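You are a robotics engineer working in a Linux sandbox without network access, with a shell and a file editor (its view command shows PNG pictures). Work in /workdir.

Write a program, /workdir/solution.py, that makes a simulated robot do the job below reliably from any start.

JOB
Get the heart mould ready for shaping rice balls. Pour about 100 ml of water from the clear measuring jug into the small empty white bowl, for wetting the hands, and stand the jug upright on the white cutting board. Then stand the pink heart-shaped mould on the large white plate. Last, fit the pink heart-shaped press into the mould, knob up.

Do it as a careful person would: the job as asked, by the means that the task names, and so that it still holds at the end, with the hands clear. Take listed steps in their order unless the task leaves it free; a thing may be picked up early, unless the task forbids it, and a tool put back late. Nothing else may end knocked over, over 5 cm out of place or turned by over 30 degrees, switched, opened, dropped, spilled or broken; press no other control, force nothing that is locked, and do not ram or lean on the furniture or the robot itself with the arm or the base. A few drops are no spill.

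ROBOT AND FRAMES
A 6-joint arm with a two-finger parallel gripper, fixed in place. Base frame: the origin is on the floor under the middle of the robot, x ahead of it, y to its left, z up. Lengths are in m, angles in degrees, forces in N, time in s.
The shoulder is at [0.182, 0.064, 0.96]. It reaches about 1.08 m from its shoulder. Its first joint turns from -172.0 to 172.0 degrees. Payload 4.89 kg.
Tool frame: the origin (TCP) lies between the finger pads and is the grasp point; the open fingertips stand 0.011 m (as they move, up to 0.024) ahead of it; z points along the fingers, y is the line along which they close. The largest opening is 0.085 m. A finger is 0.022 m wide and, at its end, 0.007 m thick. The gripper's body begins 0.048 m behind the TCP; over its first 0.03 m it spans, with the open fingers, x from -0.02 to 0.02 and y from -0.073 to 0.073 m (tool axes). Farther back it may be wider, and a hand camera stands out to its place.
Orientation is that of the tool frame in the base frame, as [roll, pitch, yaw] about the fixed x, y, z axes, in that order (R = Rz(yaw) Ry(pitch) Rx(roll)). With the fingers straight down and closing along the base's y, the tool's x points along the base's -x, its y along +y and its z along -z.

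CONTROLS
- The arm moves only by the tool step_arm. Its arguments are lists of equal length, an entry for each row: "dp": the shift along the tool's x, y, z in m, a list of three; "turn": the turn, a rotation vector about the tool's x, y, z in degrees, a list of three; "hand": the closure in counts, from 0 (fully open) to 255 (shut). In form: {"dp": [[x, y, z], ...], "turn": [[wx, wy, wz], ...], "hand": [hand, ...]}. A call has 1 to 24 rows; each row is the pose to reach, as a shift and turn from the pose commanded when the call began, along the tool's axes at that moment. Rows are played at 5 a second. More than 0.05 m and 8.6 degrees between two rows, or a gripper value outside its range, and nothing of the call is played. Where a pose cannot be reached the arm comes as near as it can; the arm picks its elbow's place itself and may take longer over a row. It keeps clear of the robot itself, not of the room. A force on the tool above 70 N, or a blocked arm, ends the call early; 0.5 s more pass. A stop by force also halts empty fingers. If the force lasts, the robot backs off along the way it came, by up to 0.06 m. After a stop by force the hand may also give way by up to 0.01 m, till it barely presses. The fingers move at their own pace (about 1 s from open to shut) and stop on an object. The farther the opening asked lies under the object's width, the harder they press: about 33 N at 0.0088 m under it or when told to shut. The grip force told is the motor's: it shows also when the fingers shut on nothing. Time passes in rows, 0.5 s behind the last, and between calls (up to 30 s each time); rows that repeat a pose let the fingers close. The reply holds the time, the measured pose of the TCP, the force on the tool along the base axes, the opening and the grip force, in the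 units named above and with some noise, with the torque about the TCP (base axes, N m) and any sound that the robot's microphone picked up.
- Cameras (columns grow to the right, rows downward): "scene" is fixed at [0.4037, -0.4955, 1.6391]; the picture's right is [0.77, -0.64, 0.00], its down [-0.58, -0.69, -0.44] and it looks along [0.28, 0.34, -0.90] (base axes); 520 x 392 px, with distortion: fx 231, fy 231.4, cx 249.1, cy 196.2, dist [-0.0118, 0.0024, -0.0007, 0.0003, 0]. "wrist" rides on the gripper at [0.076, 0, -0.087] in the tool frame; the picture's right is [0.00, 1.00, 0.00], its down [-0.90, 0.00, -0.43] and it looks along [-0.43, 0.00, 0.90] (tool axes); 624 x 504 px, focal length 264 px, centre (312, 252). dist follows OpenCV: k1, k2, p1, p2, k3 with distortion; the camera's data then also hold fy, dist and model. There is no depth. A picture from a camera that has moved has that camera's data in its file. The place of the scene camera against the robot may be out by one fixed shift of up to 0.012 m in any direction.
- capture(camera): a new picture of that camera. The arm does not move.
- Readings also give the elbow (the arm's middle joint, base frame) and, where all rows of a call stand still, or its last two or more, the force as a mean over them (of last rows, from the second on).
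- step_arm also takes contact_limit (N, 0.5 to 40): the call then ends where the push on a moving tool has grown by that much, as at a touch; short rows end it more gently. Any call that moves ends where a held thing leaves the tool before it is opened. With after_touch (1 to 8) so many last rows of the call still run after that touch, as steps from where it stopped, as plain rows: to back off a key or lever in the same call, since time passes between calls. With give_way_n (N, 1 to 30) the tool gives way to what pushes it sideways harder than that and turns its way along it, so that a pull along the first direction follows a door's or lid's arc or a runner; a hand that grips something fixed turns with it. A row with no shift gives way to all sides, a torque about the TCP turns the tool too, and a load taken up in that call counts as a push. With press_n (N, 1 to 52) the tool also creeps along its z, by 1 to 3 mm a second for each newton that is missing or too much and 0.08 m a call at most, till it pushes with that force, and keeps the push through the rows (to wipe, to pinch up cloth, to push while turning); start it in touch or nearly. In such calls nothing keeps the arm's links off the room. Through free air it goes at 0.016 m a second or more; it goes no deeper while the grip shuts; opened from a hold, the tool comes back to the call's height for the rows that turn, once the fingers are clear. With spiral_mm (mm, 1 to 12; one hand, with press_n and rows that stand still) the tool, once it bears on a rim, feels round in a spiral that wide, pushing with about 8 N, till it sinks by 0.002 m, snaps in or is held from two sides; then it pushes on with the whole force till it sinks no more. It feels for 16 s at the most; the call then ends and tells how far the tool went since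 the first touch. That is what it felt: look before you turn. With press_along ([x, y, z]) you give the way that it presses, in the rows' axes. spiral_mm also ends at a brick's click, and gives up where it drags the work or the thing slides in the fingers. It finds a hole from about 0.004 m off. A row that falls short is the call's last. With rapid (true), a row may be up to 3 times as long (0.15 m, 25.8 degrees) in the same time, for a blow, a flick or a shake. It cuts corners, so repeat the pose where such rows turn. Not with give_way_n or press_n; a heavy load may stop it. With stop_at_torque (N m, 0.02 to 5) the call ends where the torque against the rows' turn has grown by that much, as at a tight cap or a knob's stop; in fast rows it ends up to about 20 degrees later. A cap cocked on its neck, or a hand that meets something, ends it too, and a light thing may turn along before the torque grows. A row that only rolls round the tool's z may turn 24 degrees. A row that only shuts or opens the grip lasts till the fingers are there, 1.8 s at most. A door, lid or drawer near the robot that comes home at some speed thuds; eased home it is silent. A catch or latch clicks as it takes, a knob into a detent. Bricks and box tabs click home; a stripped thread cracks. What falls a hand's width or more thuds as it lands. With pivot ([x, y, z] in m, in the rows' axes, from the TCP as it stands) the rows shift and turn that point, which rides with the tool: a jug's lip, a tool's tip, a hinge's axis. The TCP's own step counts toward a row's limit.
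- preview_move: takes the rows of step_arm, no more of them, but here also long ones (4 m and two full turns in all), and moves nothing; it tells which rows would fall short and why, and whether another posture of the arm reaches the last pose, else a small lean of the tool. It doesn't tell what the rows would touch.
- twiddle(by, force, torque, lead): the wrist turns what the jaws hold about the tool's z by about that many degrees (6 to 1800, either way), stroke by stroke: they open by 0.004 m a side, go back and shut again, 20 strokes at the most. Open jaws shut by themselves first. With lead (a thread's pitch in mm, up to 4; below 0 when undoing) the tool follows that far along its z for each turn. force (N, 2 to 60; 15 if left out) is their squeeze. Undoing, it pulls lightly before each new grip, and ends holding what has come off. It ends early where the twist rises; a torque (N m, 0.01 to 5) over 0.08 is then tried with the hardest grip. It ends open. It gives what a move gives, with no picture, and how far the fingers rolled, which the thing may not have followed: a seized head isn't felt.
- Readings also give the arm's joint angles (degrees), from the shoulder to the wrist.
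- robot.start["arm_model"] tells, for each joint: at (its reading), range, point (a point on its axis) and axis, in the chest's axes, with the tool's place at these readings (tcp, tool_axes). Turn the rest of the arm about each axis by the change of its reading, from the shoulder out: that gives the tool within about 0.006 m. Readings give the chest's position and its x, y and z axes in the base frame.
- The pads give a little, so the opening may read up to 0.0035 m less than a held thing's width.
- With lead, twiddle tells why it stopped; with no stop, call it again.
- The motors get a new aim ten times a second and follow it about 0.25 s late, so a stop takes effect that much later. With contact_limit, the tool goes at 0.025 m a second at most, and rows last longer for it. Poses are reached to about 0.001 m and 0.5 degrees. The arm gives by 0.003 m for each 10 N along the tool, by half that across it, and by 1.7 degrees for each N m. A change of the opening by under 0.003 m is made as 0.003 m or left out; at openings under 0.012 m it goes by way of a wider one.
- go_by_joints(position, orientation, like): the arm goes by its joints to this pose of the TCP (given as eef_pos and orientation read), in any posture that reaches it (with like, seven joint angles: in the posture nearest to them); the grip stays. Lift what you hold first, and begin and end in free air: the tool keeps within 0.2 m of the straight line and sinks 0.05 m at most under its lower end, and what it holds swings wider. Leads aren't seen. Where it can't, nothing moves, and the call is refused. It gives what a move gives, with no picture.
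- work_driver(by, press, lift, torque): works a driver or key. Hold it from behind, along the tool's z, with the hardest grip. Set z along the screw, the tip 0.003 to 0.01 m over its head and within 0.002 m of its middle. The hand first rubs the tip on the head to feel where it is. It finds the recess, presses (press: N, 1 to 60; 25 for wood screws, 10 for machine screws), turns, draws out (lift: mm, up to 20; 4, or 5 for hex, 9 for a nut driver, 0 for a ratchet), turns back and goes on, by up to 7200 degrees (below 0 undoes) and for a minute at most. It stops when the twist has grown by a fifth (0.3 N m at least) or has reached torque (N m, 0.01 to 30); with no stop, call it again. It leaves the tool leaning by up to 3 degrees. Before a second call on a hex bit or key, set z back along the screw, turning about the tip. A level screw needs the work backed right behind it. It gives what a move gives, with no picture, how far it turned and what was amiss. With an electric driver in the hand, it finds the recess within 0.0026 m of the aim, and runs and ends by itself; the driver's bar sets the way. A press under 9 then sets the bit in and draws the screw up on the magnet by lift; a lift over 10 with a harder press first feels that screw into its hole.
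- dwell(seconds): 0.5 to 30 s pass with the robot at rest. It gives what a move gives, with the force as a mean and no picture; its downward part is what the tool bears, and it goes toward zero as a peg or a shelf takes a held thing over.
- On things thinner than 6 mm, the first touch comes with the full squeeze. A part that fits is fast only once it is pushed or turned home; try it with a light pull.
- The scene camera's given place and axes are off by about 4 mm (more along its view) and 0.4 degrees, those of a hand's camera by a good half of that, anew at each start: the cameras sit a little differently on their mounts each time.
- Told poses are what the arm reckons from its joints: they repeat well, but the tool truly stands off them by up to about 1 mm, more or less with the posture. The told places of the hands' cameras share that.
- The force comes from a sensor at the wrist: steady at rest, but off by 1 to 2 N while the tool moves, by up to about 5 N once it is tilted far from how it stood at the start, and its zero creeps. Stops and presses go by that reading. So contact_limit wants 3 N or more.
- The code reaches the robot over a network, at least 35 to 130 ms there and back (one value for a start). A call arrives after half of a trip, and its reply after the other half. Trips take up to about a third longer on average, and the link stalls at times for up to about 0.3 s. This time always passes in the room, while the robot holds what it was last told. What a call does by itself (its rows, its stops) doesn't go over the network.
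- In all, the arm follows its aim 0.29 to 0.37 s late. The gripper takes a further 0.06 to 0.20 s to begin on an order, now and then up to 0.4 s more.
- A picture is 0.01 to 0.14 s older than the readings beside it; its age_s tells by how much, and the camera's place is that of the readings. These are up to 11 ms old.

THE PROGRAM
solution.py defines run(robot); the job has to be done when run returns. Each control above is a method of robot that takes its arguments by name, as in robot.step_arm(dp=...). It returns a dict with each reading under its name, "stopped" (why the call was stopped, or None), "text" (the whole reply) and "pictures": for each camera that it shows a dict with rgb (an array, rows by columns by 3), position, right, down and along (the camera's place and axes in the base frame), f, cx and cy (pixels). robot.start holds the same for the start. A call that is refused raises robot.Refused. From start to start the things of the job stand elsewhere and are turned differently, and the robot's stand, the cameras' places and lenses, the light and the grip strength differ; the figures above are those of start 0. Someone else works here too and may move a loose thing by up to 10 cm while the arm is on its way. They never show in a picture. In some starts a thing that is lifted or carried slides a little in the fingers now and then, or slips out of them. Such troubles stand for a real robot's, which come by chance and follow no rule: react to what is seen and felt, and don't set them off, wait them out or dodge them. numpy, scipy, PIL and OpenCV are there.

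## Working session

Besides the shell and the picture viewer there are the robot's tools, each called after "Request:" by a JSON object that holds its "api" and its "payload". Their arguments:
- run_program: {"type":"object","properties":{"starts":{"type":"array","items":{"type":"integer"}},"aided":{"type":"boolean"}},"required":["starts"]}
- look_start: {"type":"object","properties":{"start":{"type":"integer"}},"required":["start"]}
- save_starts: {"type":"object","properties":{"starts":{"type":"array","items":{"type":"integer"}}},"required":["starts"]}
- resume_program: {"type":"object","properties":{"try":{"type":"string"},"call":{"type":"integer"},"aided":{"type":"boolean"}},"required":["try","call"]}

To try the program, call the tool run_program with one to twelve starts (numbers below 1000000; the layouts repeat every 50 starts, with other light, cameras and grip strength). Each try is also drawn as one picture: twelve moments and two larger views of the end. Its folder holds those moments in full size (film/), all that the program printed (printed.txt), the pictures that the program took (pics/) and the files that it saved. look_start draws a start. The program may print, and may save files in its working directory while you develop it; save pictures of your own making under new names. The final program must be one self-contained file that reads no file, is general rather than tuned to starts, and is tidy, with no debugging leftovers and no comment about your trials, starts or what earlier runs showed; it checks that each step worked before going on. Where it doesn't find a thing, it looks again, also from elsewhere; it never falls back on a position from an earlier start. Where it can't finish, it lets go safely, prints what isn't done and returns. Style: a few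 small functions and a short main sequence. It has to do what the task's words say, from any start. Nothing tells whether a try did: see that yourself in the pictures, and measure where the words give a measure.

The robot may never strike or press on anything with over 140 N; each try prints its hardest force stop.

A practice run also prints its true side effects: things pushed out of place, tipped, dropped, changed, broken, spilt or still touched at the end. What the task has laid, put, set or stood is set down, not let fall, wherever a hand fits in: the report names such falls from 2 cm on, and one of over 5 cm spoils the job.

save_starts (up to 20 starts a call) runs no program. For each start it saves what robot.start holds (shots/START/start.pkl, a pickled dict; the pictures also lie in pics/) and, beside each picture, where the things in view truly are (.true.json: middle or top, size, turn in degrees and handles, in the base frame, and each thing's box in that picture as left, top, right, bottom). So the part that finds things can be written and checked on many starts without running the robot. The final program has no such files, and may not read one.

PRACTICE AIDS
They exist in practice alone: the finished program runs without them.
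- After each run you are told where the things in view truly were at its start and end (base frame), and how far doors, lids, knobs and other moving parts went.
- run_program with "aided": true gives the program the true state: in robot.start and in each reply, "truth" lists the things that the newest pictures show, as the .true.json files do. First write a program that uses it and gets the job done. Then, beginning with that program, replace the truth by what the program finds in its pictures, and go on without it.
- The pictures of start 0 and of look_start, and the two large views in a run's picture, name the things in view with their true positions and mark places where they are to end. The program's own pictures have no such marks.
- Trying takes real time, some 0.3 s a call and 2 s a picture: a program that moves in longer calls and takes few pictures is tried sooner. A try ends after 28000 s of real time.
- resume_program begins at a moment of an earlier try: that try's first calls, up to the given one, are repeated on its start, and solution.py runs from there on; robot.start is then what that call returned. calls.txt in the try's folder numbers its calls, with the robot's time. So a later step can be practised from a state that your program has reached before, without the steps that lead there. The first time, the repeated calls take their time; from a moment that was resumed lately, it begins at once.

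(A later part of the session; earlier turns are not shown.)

Request:
{"api": "run_program", "payload": {"starts": [200,205,212,218,221,227,234,235,237,241,244,248]}}

```text
start 200: the program ran to its end; ended at 190 s after 109 calls; force stops 0; side effects: none; picture: runs/039_start200/film.png
truly, at the start (base frame, m): measuring jug middle [0.499, -0.417, 0.972], turned -61.0 degrees; small rice bowl middle [0.465, -0.213, 0.93], turned -102.0 degrees; board top [0.815, 0.03, 0.911], turned -89.0 degrees; heart rice mould middle [0.591, 0.057, 0.918], turned -153.0 degrees; serving plate top [0.737, -0.406, 0.906], turned 159.0 degrees; heart rice press middle [0.545, 0.167, 0.928], turned -91.0 degrees; heart mould top [0.591, 0.056, 0.9], turned -153.0 degrees
truly, at the end (base frame, m): measuring jug middle [0.822, 0.016, 0.983], turned -61.0 degrees; small rice bowl middle [0.465, -0.213, 0.93], turned -102.0 degrees; heart rice mould middle [0.739, -0.404, 0.924], turned -164.0 degrees; heart rice press middle [0.739, -0.404, 0.934], turned -164.0 degrees; serving plate middle [0.737, -0.406, 0.91], turned 159.0 degrees; right unit drawer middle [0.627, -0.25, 0.78], slid to 0.0 (shut 0.0, open 0.475)
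truly, parts that move: right unit drawer slides from 0 (shut) to 475 (open) mm: 0 at the start, 0 to 0 on the way, 0 at the end; lunch box catch turns from 0 (shut) to 100 (open) degrees: 0 at the start, 0 to 0 on the way, 0 at the end; lunch box lid turns from 0 (shut) to 105 (open) degrees: -0 at the start, -0 to -0 on the way, -0 at the end
stand_mould: what was held slipped
Done, with about 92 ml in the bowl.

start 205: the program ran to its end; ended at 165 s after 97 calls; force stops 0; side effects: none; picture: runs/039_start205/film.png
truly, at the start (base frame, m): measuring jug middle [0.408, -0.252, 0.972], turned -104.0 degrees; small rice bowl middle [0.394, -0.025, 0.93], turned 20.0 degrees; board top [0.765, 0.08, 0.911], turned -89.0 degrees; heart rice mould middle [0.488, 0.208, 0.918], turned -25.0 degrees; serving plate top [0.654, -0.341, 0.906], turned 54.0 degrees; heart rice press middle [0.526, 0.376, 0.928], turned -81.0 degrees; heart mould top [0.488, 0.209, 0.9], turned -25.0 degrees; triangle rice press middle [0.687, 0.36, 0.928], turned -90.0 degrees
truly, at the end (base frame, m): measuring jug middle [0.773, 0.066, 0.983], turned -60.0 degrees; small rice bowl middle [0.394, -0.025, 0.93], turned 20.0 degrees; heart rice mould middle [0.656, -0.339, 0.924], turned -77.0 degrees; serving plate top [0.654, -0.341, 0.906], turned 54.0 degrees; heart rice press middle [0.656, -0.339, 0.934], turned -76.0 degrees; heart mould top [0.656, -0.339, 0.906], turned -77.0 degrees; serving plate middle [0.654, -0.341, 0.91], turned 54.0 degrees; lunch box catch middle [0.923, -0.321, 0.944], turned to 0.0 degrees (shut 0.0, open 100.0); dip dish middle [0.88, -0.195, 0.913], turned -90.0 degrees; lunch box lid middle [0.997, -0.315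, 0.967], turned to -0.0 degrees (shut 0.0, open 105.0); lunch box middle [1.0, -0.315, 0.921], turned -86.0 degrees; right unit drawer middle [0.577, -0.2, 0.78], slid to 0.0 (shut 0.0, open 0.475); nori strip middle [0.998, -0.135, 0.905], its own corners [[0.95, -0.119, 0.904], [0.95, -0.152, 0.904], [1.045, -0.152, 0.904], [1.045, -0.119, 0.904]], 100% lying open
truly, parts that move: right unit drawer slides from 0 (shut) to 475 (open) mm: 0 at the start, 0 to 0 on the way, 0 at the end; lunch box catch turns from 0 (shut) to 100 (open) degrees: 0 at the start, 0 to 0 on the way, 0 at the end; lunch box lid turns from 0 (shut) to 105 (open) degrees: -0 at the start, -0 to -0 on the way, -0 at the end
Done, with about 97 ml in the bowl.

start 212: the program ran to its end; ended at 236 s after 140 calls; force stops 0; side effects: none; picture: runs/039_start212/film.png
truly, at the start (base frame, m): measuring jug middle [0.495, -0.267, 0.972], turned -173.0 degrees; small rice bowl middle [0.474, -0.059, 0.93], turned 6.0 degrees; board top [0.815, 0.08, 0.911], turned -89.0 degrees; heart rice mould middle [0.439, 0.092, 0.918], turned 41.0 degrees; serving plate top [0.73, -0.26, 0.906], turned -89.0 degrees; heart rice press middle [0.495, 0.239, 0.928], turned 144.0 degrees; heart mould top [0.438, 0.093, 0.9], turned 41.0 degrees; white board middle [0.815, 0.08, 0.905], turned -89.0 degrees
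truly, at the end (base frame, m): measuring jug middle [0.822, 0.067, 0.983], turned -61.0 degrees; small rice bowl middle [0.474, -0.059, 0.93], turned 6.0 degrees; board top [0.815, 0.08, 0.911], turned -89.0 degrees; heart rice mould middle [0.727, -0.258, 0.924], turned 112.0 degrees; serving plate top [0.73, -0.26, 0.906], turned -89.0 degrees; heart rice press middle [0.728, -0.258, 0.934], turned 113.0 degrees; heart mould top [0.726, -0.259, 0.906], turned 112.0 degrees; serving plate middle [0.73, -0.26, 0.91], turned -89.0 degrees; lunch box catch middle [0.973, -0.321, 0.944], turned to 0.0 degrees (shut 0.0, open 100.0); dip dish middle [0.93, -0.195, 0.913], turned -90.0 degrees; lunch box lid middle [1.047, -0.315, 0.967], turned to -0.0 degrees (shut 0.0, open 105.0); lunch box middle [1.05, -0.315, 0.921], turned -86.0 degrees; nori strip middle [1.048, -0.135, 0.905], its own corners [[1.0, -0.119, 0.904], [1.0, -0.152, 0.904], [1.095, -0.152, 0.904], [1.095, -0.119, 0.904]], 100% lying open; nori strip middle [1.05, -0.085, 0.905], its own corners [[1.004, -0.065, 0.904], [1.001, -0.097, 0.904], [1.096, -0.106, 0.904], [1.099, -0.073, 0.904]], 100% lying open; nori tray middle [1.05, -0.085, 0.906], turned -93.0 degrees; right unit drawer middle [0.627, -0.2, 0.78], slid to 0.0 (shut 0.0, open 0.475)
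truly, parts that move: right unit drawer slides from 0 (shut) to 475 (open) mm: 0 at the start, 0 to 0 on the way, 0 at the end; lunch box catch turns from 0 (shut) to 100 (open) degrees: 0 at the start, 0 to 0 on the way, 0 at the end; lunch box lid turns from 0 (shut) to 105 (open) degrees: -0 at the start, -0 to -0 on the way, -0 at the end
stand_mould: what was held slipped
fit_press: what was held slipped
fit_press: it has moved, or something is in the way
Done, with about 102 ml in the bowl.

start 218: the program ran to its end; ended at 195 s after 111 calls; force stops 0; side effects: none; picture: runs/039_start218/film.png
truly, at the start (base frame, m): measuring jug middle [0.506, -0.269, 0.972], turned 138.0 degrees; small rice bowl middle [0.508, -0.04, 0.93], turned -170.0 degrees; board top [0.815, 0.08, 0.911], turned -89.0 degrees; heart rice mould middle [0.509, 0.111, 0.918], turned 81.0 degrees; serving plate top [0.823, -0.355, 0.906], turned 91.0 degrees; heart rice press middle [0.594, 0.474, 0.928], turned -151.0 degrees; heart mould top [0.508, 0.111, 0.9], turned 81.0 degrees
truly, at the end (base frame, m): measuring jug middle [0.822, 0.063, 0.983], turned -59.0 degrees; small rice bowl middle [0.508, -0.04, 0.93], turned -170.0 degrees; board top [0.815, 0.08, 0.911], turned -89.0 degrees; heart rice mould middle [0.822, -0.354, 0.924], turned 23.0 degrees; heart rice press middle [0.823, -0.353, 0.934], turned 23.0 degrees; serving plate middle [0.823, -0.355, 0.91], turned 91.0 degrees; lunch box lid middle [1.047, -0.315, 0.967], turned to -0.0 degrees (shut 0.0, open 105.0); dip dish middle [0.93, -0.195, 0.913], turned -90.0 degrees; lunch box middle [1.05, -0.315, 0.921], turned -86.0 degrees; right unit drawer middle [0.627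, -0.2, 0.78], slid to 0.0 (shut 0.0, open 0.475)
truly, parts that move: right unit drawer slides from 0 (shut) to 475 (open) mm: 0 at the start, 0 to 0 on the way, 0 at the end; lunch box catch turns from 0 (shut) to 100 (open) degrees: 0 at the start, 0 to 0 on the way, 0 at the end; lunch box lid turns from 0 (shut) to 105 (open) degrees: -0 at the start, -0 to -0 on the way, -0 at the end
Done, with about 103 ml in the bowl.

start 221: the program ran to its end; ended at 190 s after 103 calls; force stops 0; side effects: none; picture: runs/039_start221/film.png
truly, at the start (base frame, m): measuring jug middle [0.489, -0.24, 0.972], turned 76.0 degrees; small rice bowl middle [0.488, -0.024, 0.93], turned -64.0 degrees; board top [0.786, 0.144, 0.911], turned -88.0 degrees; heart rice mould middle [0.576, 0.3, 0.918], turned -135.0 degrees; serving plate top [0.746, -0.249, 0.906], turned 165.0 degrees; heart rice press middle [0.448, 0.323, 0.928], turned 156.0 degrees; heart mould top [0.577, 0.3, 0.9], turned -135.0 degrees
truly, at the end (base frame, m): measuring jug middle [0.793, 0.131, 0.983], turned -60.0 degrees; small rice bowl middle [0.488, -0.024, 0.93], turned -64.0 degrees; board top [0.786, 0.144, 0.911], turned -88.0 degrees; heart rice mould middle [0.749, -0.251, 0.924], turned -155.0 degrees; serving plate top [0.746, -0.249, 0.906], turned 165.0 degrees; heart rice press middle [0.749, -0.25, 0.934], turned -155.0 degrees; heart mould top [0.75, -0.251, 0.906], turned -155.0 degrees; serving plate middle [0.746, -0.249, 0.91], turned 165.0 degrees; lunch box catch middle [0.973, -0.271, 0.944], turned to 0.0 degrees (shut 0.0, open 100.0); dip dish middle [0.93, -0.145, 0.913], turned -90.0 degrees; lunch box lid middle [1.047, -0.265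, 0.967], turned to -0.0 degrees (shut 0.0, open 105.0); lunch box middle [1.05, -0.265, 0.921], turned -86.0 degrees; nori strip middle [1.048, -0.085, 0.905], its own corners [[1.0, -0.069, 0.904], [1.0, -0.102, 0.904], [1.095, -0.102, 0.904], [1.095, -0.069, 0.904]], 100% lying open; nori strip middle [1.05, -0.035, 0.905], its own corners [[1.004, -0.015, 0.904], [1.001, -0.047, 0.904], [1.096, -0.056, 0.904], [1.099, -0.023, 0.904]], 100% lying open; nori tray middle [1.05, -0.035, 0.906], turned -93.0 degrees; right unit drawer middle [0.627, -0.15, 0.78], slid to 0.0 (shut 0.0, open 0.475)
truly, parts that move: right unit drawer slides from 0 (shut) to 475 (open) mm: 0 at the start, 0 to 0 on the way, 0 at the end; lunch box catch turns from 0 (shut) to 100 (open) degrees: 0 at the start, 0 to 0 on the way, 0 at the end; lunch box lid turns from 0 (shut) to 105 (open) degrees: -0 at the start, -0 to -0 on the way, -0 at the end
Done, with about 97 ml in the bowl.

start 227: the program ran to its end; ended at 173 s after 101 calls; force stops 0; side effects: none; picture: runs/039_start227/film.png
truly, at the start (base frame, m): measuring jug middle [0.518, -0.322, 0.972], turned -168.0 degrees; small rice bowl middle [0.521, -0.115, 0.93], turned -41.0 degrees; board top [0.765, 0.03, 0.911], turned -88.0 degrees; heart rice mould middle [0.395, 0.096, 0.918], turned 95.0 degrees; serving plate top [0.745, -0.335, 0.906], turned -90.0 degrees; heart rice press middle [0.593, 0.291, 0.928], turned -158.0 degrees; heart mould top [0.394, 0.096, 0.9], turned 95.0 degrees; white board middle [0.765, 0.03, 0.905], turned -88.0 degrees
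truly, at the end (base frame, m): measuring jug middle [0.772, 0.015, 0.983], turned -60.0 degrees; small rice bowl middle [0.521, -0.115, 0.93], turned -41.0 degrees; heart rice mould middle [0.746, -0.338, 0.924], turned 107.0 degrees; serving plate top [0.745, -0.335, 0.906], turned -90.0 degrees; heart rice press middle [0.746, -0.337, 0.934], turned 107.0 degrees; heart mould top [0.745, -0.338, 0.906], turned 107.0 degrees; serving plate middle [0.745, -0.335, 0.91], turned -90.0 degrees; lunch box catch middle [0.923, -0.37, 0.944], turned to 0.0 degrees (shut 0.0, open 100.0); lunch box lid middle [0.997, -0.365, 0.967], turned to -0.0 degrees (shut 0.0, open 105.0); dip dish middle [0.88, -0.245, 0.913], turned -90.0 degrees; lunch box middle [1.0, -0.365, 0.921], turned -86.0 degrees; nori strip middle [0.998, -0.185, 0.905], its own corners [[0.95, -0.169, 0.904], [0.95, -0.201, 0.904], [1.045, -0.201, 0.904], [1.045, -0.169, 0.904]], 100% lying open; right unit drawer middle [0.577, -0.25, 0.78], slid to 0.0 (shut 0.0, open 0.475); nori tray middle [1.0, -0.135, 0.906], turned -93.0 degrees
truly, parts that move: lunch box catch turns from 0 (shut) to 100 (open) degrees: 0 at the start, 0 to 0 on the way, 0 at the end; right unit drawer slides from 0 (shut) to 475 (open) mm: 0 at the start, 0 to 0 on the way, 0 at the end; right middle cupboard door turns from 0 (shut) to 108 (open) degrees: 0 at the start, 0 to 0 on the way, 0 at the end; lunch box lid turns from 0 (shut) to 105 (open) degrees: -0 at the start, -0 to -0 on the way, -0 at the end
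Done, with about 105 ml in the bowl.

start 234: the program ran to its end; ended at 184 s after 100 calls; force stops 0; side effects: none; picture: runs/039_start234/film.png
truly, at the start (base frame, m): measuring jug middle [0.489, -0.257, 0.972], turned 74.0 degrees; small rice bowl middle [0.385, -0.08, 0.93], turned -176.0 degrees; board top [0.765, 0.03, 0.911], turned -88.0 degrees; heart rice mould middle [0.387, 0.052, 0.918], turned -123.0 degrees; serving plate top [0.787, -0.394, 0.906], turned -1.0 degrees; heart rice press middle [0.508, 0.409, 0.928], turned -79.0 degrees; heart mould top [0.388, 0.052, 0.9], turned -123.0 degrees
truly, at the end (base frame, m): measuring jug middle [0.771, 0.014, 0.983], turned -60.0 degrees; small rice bowl middle [0.385, -0.08, 0.93], turned -176.0 degrees; heart rice mould middle [0.79, -0.393, 0.924], turned -161.0 degrees; serving plate top [0.787, -0.394, 0.906], turned -1.0 degrees; heart rice press middle [0.79, -0.392, 0.934], turned -161.0 degrees; heart mould top [0.79, -0.394, 0.906], turned -161.0 degrees; serving plate middle [0.787, -0.394, 0.91], turned -1.0 degrees; lunch box catch middle [0.923, -0.37, 0.944], turned to 0.0 degrees (shut 0.0, open 100.0); lunch box lid middle [0.997, -0.365, 0.967], turned to -0.0 degrees (shut 0.0, open 105.0); dip dish middle [0.88, -0.245, 0.913], turned -90.0 degrees; lunch box middle [1.0, -0.365, 0.921], turned -86.0 degrees; nori strip middle [0.998, -0.185, 0.905], its own corners [[0.95, -0.169, 0.904], [0.95, -0.201, 0.904], [1.045, -0.201, 0.904], [1.045, -0.169, 0.904]], 100% lying open
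truly, parts that move: right unit drawer slides from 0 (shut) to 475 (open) mm: 0 at the start, 0 to 0 on the way, 0 at the end; lunch box catch turns from 0 (shut) to 100 (open) degrees: 0 at the start, 0 to 0 on the way, 0 at the end; right middle cupboard door turns from 0 (shut) to 108 (open) degrees: 0 at the start, 0 to 0 on the way, 0 at the end; lunch box lid turns from 0 (shut) to 105 (open) degrees: -0 at the start, -0 to -0 on the way, -0 at the end
Done, with about 106 ml in the bowl.

start 235: the program ran to its end; ended at 178 s after 97 calls; force stops 0; side effects: none; picture: runs/039_start235/film.png
truly, at the start (base frame, m): measuring jug middle [0.473, -0.373, 0.972], turned 95.0 degrees; small rice bowl middle [0.508, -0.209, 0.93], turned 92.0 degrees; board top [0.789, 0.005, 0.911], turned -88.0 degrees; heart rice mould middle [0.481, 0.135, 0.918], turned -70.0 degrees; serving plate top [0.728, -0.355, 0.906], turned 9.0 degrees; heart rice press middle [0.572, 0.268, 0.928], turned 19.0 degrees; heart mould top [0.482, 0.135, 0.9], turned -70.0 degrees
truly, at the end (base frame, m): measuring jug middle [0.795, -0.009, 0.983], turned -60.0 degrees; small rice bowl middle [0.508, -0.209, 0.93], turned 92.0 degrees; heart rice mould middle [0.73, -0.355, 0.924], turned -75.0 degrees; serving plate top [0.728, -0.355, 0.906], turned 9.0 degrees; heart rice press middle [0.729, -0.356, 0.934], turned -75.0 degrees; heart mould top [0.731, -0.355, 0.906], turned -75.0 degrees; serving plate middle [0.728, -0.355, 0.91], turned 9.0 degrees; lunch box catch middle [0.973, -0.37, 0.944], turned to 0.0 degrees (shut 0.0, open 100.0); dip dish middle [0.93, -0.245, 0.913], turned -90.0 degrees; lunch box lid middle [1.047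, -0.365, 0.967], turned to -0.0 degrees (shut 0.0, open 105.0); lunch box middle [1.05, -0.365, 0.921], turned -86.0 degrees; right unit drawer middle [0.627, -0.25, 0.78], slid to 0.0 (shut 0.0, open 0.475); nori strip middle [1.048, -0.185, 0.905], its own corners [[1.0, -0.169, 0.904], [1.0, -0.201, 0.904], [1.095, -0.201, 0.904], [1.095, -0.169, 0.904]], 100% lying open
truly, parts that move: right unit drawer slides from 0 (shut) to 475 (open) mm: 0 at the start, 0 to 0 on the way, 0 at the end; right middle cupboard door turns from 0 (shut) to 108 (open) degrees: 0 at the start, 0 to 0 on the way, 0 at the end; lunch box catch turns from 0 (shut) to 100 (open) degrees: 0 at the start, 0 to 0 on the way, 0 at the end; lunch box lid turns from 0 (shut) to 105 (open) degrees: -0 at the start, -0 to -0 on the way, -0 at the end
Done, with about 106 ml in the bowl.

start 237: the program ran to its end; ended at 165 s after 97 calls; force stops 0; side effects: none; picture: runs/039_start237/film.png
truly, at the start (base frame, m): measuring jug middle [0.408, -0.253, 0.972], turned -83.0 degrees; small rice bowl middle [0.419, -0.021, 0.93], turned 66.0 degrees; board top [0.716, 0.084, 0.911], turned -88.0 degrees; heart rice mould middle [0.523, 0.304, 0.918], turned -100.0 degrees; serving plate top [0.682, -0.362, 0.906], turned 77.0 degrees; heart rice press middle [0.386, 0.376, 0.928], turned -9.0 degrees; heart mould top [0.524, 0.304, 0.9], turned -100.0 degrees
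truly, at the end (base frame, m): measuring jug middle [0.725, 0.068, 0.983], turned -61.0 degrees; small rice bowl middle [0.419, -0.021, 0.93], turned 66.0 degrees; board top [0.716, 0.084, 0.911], turned -88.0 degrees; heart rice mould middle [0.683, -0.365, 0.924], turned -163.0 degrees; serving plate top [0.682, -0.362, 0.906], turned 77.0 degrees; heart rice press middle [0.683, -0.365, 0.934], turned -164.0 degrees; heart mould top [0.683, -0.366, 0.906], turned -163.0 degrees; serving plate middle [0.682, -0.362, 0.91], turned 77.0 degrees; lunch box catch middle [0.923, -0.321, 0.944], turned to 0.0 degrees (shut 0.0, open 100.0); lunch box lid middle [0.997, -0.315, 0.967], turned to -0.0 degrees (shut 0.0, open 105.0); dip dish middle [0.88, -0.195, 0.913], turned -90.0 degrees; lunch box middle [1.0, -0.315, 0.921], turned -86.0 degrees; nori strip middle [0.998, -0.135, 0.905], its own corners [[0.95, -0.119, 0.904], [0.95, -0.152, 0.904], [1.045, -0.152, 0.904], [1.045, -0.119, 0.904]], 100% lying open; right unit drawer middle [0.577, -0.2, 0.78], slid to 0.0 (shut 0.0, open 0.475)
truly, parts that move: right unit drawer slides from 0 (shut) to 475 (open) mm: 0 at the start, 0 to 0 on the way, 0 at the end; lunch box lid turns from 0 (shut) to 105 (open) degrees: -0 at the start, -0 to -0 on the way, -0 at the end; lunch box catch turns from 0 (shut) to 100 (open) degrees: 0 at the start, 0 to 0 on the way, 0 at the end
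Done, with about 103 ml in the bowl.

start 241: the program ran to its end; ended at 224 s after 115 calls; force stops 0; side effects: none; picture: runs/039_start241/film.png
truly, at the start (base frame, m): measuring jug middle [0.53, -0.22, 0.972], turned -38.0 degrees; small rice bowl middle [0.532, -0.048, 0.93], turned 179.0 degrees; board top [0.865, 0.03, 0.911], turned -89.0 degrees; heart rice mould middle [0.482, 0.27, 0.918], turned 86.0 degrees; serving plate top [0.801, -0.374, 0.906], turned 168.0 degrees; heart rice press middle [0.632, 0.452, 0.928], turned -23.0 degrees; heart mould top [0.481, 0.27, 0.9], turned 86.0 degrees
truly, at the end (base frame, m): measuring jug middle [0.871, 0.016, 0.983], turned -60.0 degrees; small rice bowl middle [0.532, -0.048, 0.93], turned 179.0 degrees; heart rice mould middle [0.802, -0.372, 0.924], turned 20.0 degrees; serving plate top [0.801, -0.374, 0.906], turned 168.0 degrees; heart rice press middle [0.802, -0.373, 0.934], turned 20.0 degrees; heart mould top [0.802, -0.371, 0.906], turned 20.0 degrees; serving plate middle [0.801, -0.374, 0.91], turned 168.0 degrees; lunch box catch middle [1.023, -0.371, 0.944], turned to 0.0 degrees (shut 0.0, open 100.0); dip dish middle [0.98, -0.245, 0.913], turned -90.0 degrees; lunch box lid middle [1.097, -0.365, 0.967], turned to -0.0 degrees (shut 0.0, open 105.0); right unit drawer middle [0.677, -0.25, 0.78], slid to 0.0 (shut 0.0, open 0.475); lunch box middle [1.1, -0.365, 0.921], turned -86.0 degrees
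truly, parts that move: right unit drawer slides from 0 (shut) to 475 (open) mm: 0 at the start, 0 to 0 on the way, 0 at the end; right middle cupboard door turns from 0 (shut) to 108 (open) degrees: 0 at the start, 0 to 0 on the way, 0 at the end; lunch box catch turns from 0 (shut) to 100 (open) degrees: 0 at the start, 0 to 0 on the way, 0 at the end; lunch box lid turns from 0 (shut) to 105 (open) degrees: -0 at the start, -0 to -0 on the way, -0 at the end; kitchen scale tare button slides from 0 (shut) to 2 (open) mm: -0 at the start, -0 to -0 on the way, -0 at the end
fit_press: it has moved, or something is in the way
Done, with about 105 ml in the bowl.

start 244: the program ran to its end; ended at 187 s after 99 calls; force stops 0; side effects: none; picture: runs/039_start244/film.png
truly, at the start (base frame, m): measuring jug middle [0.58, -0.295, 0.972], turned -2.0 degrees; small rice bowl middle [0.588, -0.009, 0.93], turned -177.0 degrees; board top [0.815, 0.13, 0.911], turned -89.0 degrees; heart rice mould middle [0.45, 0.352, 0.918], turned 37.0 degrees; serving plate top [0.795, -0.235, 0.906], turned -90.0 degrees; heart rice press middle [0.505, 0.17, 0.928], turned -131.0 degrees; heart mould top [0.449, 0.353, 0.9], turned 37.0 degrees
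truly, at the end (base frame, m): measuring jug middle [0.822, 0.117, 0.983], turned -60.0 degrees; small rice bowl middle [0.588, -0.009, 0.93], turned -177.0 degrees; board top [0.815, 0.13, 0.911], turned -89.0 degrees; heart rice mould middle [0.795, -0.231, 0.924], turned 30.0 degrees; heart rice press middle [0.795, -0.23, 0.934], turned 30.0 degrees; serving plate middle [0.795, -0.235, 0.91], turned -90.0 degrees; lunch box catch middle [0.973, -0.271, 0.944], turned to 0.0 degrees (shut 0.0, open 100.0); lunch box lid middle [1.047, -0.265, 0.967], turned to -0.0 degrees (shut 0.0, open 105.0); lunch box middle [1.05, -0.265, 0.921], turned -86.0 degrees; right unit drawer middle [0.627, -0.15, 0.78], slid to 0.0 (shut 0.0, open 0.475)
truly, parts that move: lunch box catch turns from 0 (shut) to 100 (open) degrees: 0 at the start, 0 to 0 on the way, 0 at the end; right unit drawer slides from 0 (shut) to 475 (open) mm: 0 at the start, 0 to 0 on the way, 0 at the end; lunch box lid turns from 0 (shut) to 105 (open) degrees: -0 at the start, -0 to -0 on the way, -0 at the end; right middle cupboard door turns from 0 (shut) to 108 (open) degrees: 0 at the start, 0 to 0 on the way, 0 at the end
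Done, with about 99 ml in the bowl.

start 248: the program ran to its end; ended at 211 s after 126 calls; force stops 0; side effects: none; picture: runs/039_start248/film.png
truly, at the start (base frame, m): measuring jug middle [0.574, -0.357, 0.972], turned -112.0 degrees; small rice bowl middle [0.58, -0.047, 0.93], turned 142.0 degrees; board top [0.865, 0.03, 0.911], turned -89.0 degrees; heart rice mould middle [0.52, 0.267, 0.918], turned 43.0 degrees; serving plate top [0.847, -0.423, 0.907], turned -6.0 degrees; heart rice press middle [0.647, 0.312, 0.928], turned 7.0 degrees; heart mould top [0.519, 0.268, 0.9], turned 43.0 degrees
truly, at the end (base frame, m): measuring jug middle [0.871, 0.019, 0.983], turned -61.0 degrees; heart rice mould middle [0.843, -0.411, 0.925], turned 18.0 degrees; serving plate top [0.847, -0.423, 0.907], turned -6.0 degrees; heart rice press middle [0.842, -0.411, 0.935], turned 17.0 degrees; heart mould top [0.843, -0.411, 0.907], turned 18.0 degrees; serving plate middle [0.847, -0.423, 0.91], turned -6.0 degrees; lunch box lid middle [1.097, -0.365, 0.967], turned to -0.0 degrees (shut 0.0, open 105.0); right unit drawer middle [0.677, -0.25, 0.78], slid to 0.0 (shut 0.0, open 0.475); lunch box middle [1.1, -0.365, 0.921], turned -86.0 degrees
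truly, parts that move: right unit drawer slides from 0 (shut) to 475 (open) mm: 0 at the start, 0 to 0 on the way, 0 at the end; lunch box catch turns from 0 (shut) to 100 (open) degrees: 0 at the start, 0 to 0 on the way, 0 at the end; right middle cupboard door turns from 0 (shut) to 108 (open) degrees: 0 at the start, 0 to 0 on the way, 0 at the end; lunch box lid turns from 0 (shut) to 105 (open) degrees: -0 at the start, -0 to -0 on the way, -0 at the end
Done, with about 91 ml in the bowl.
```

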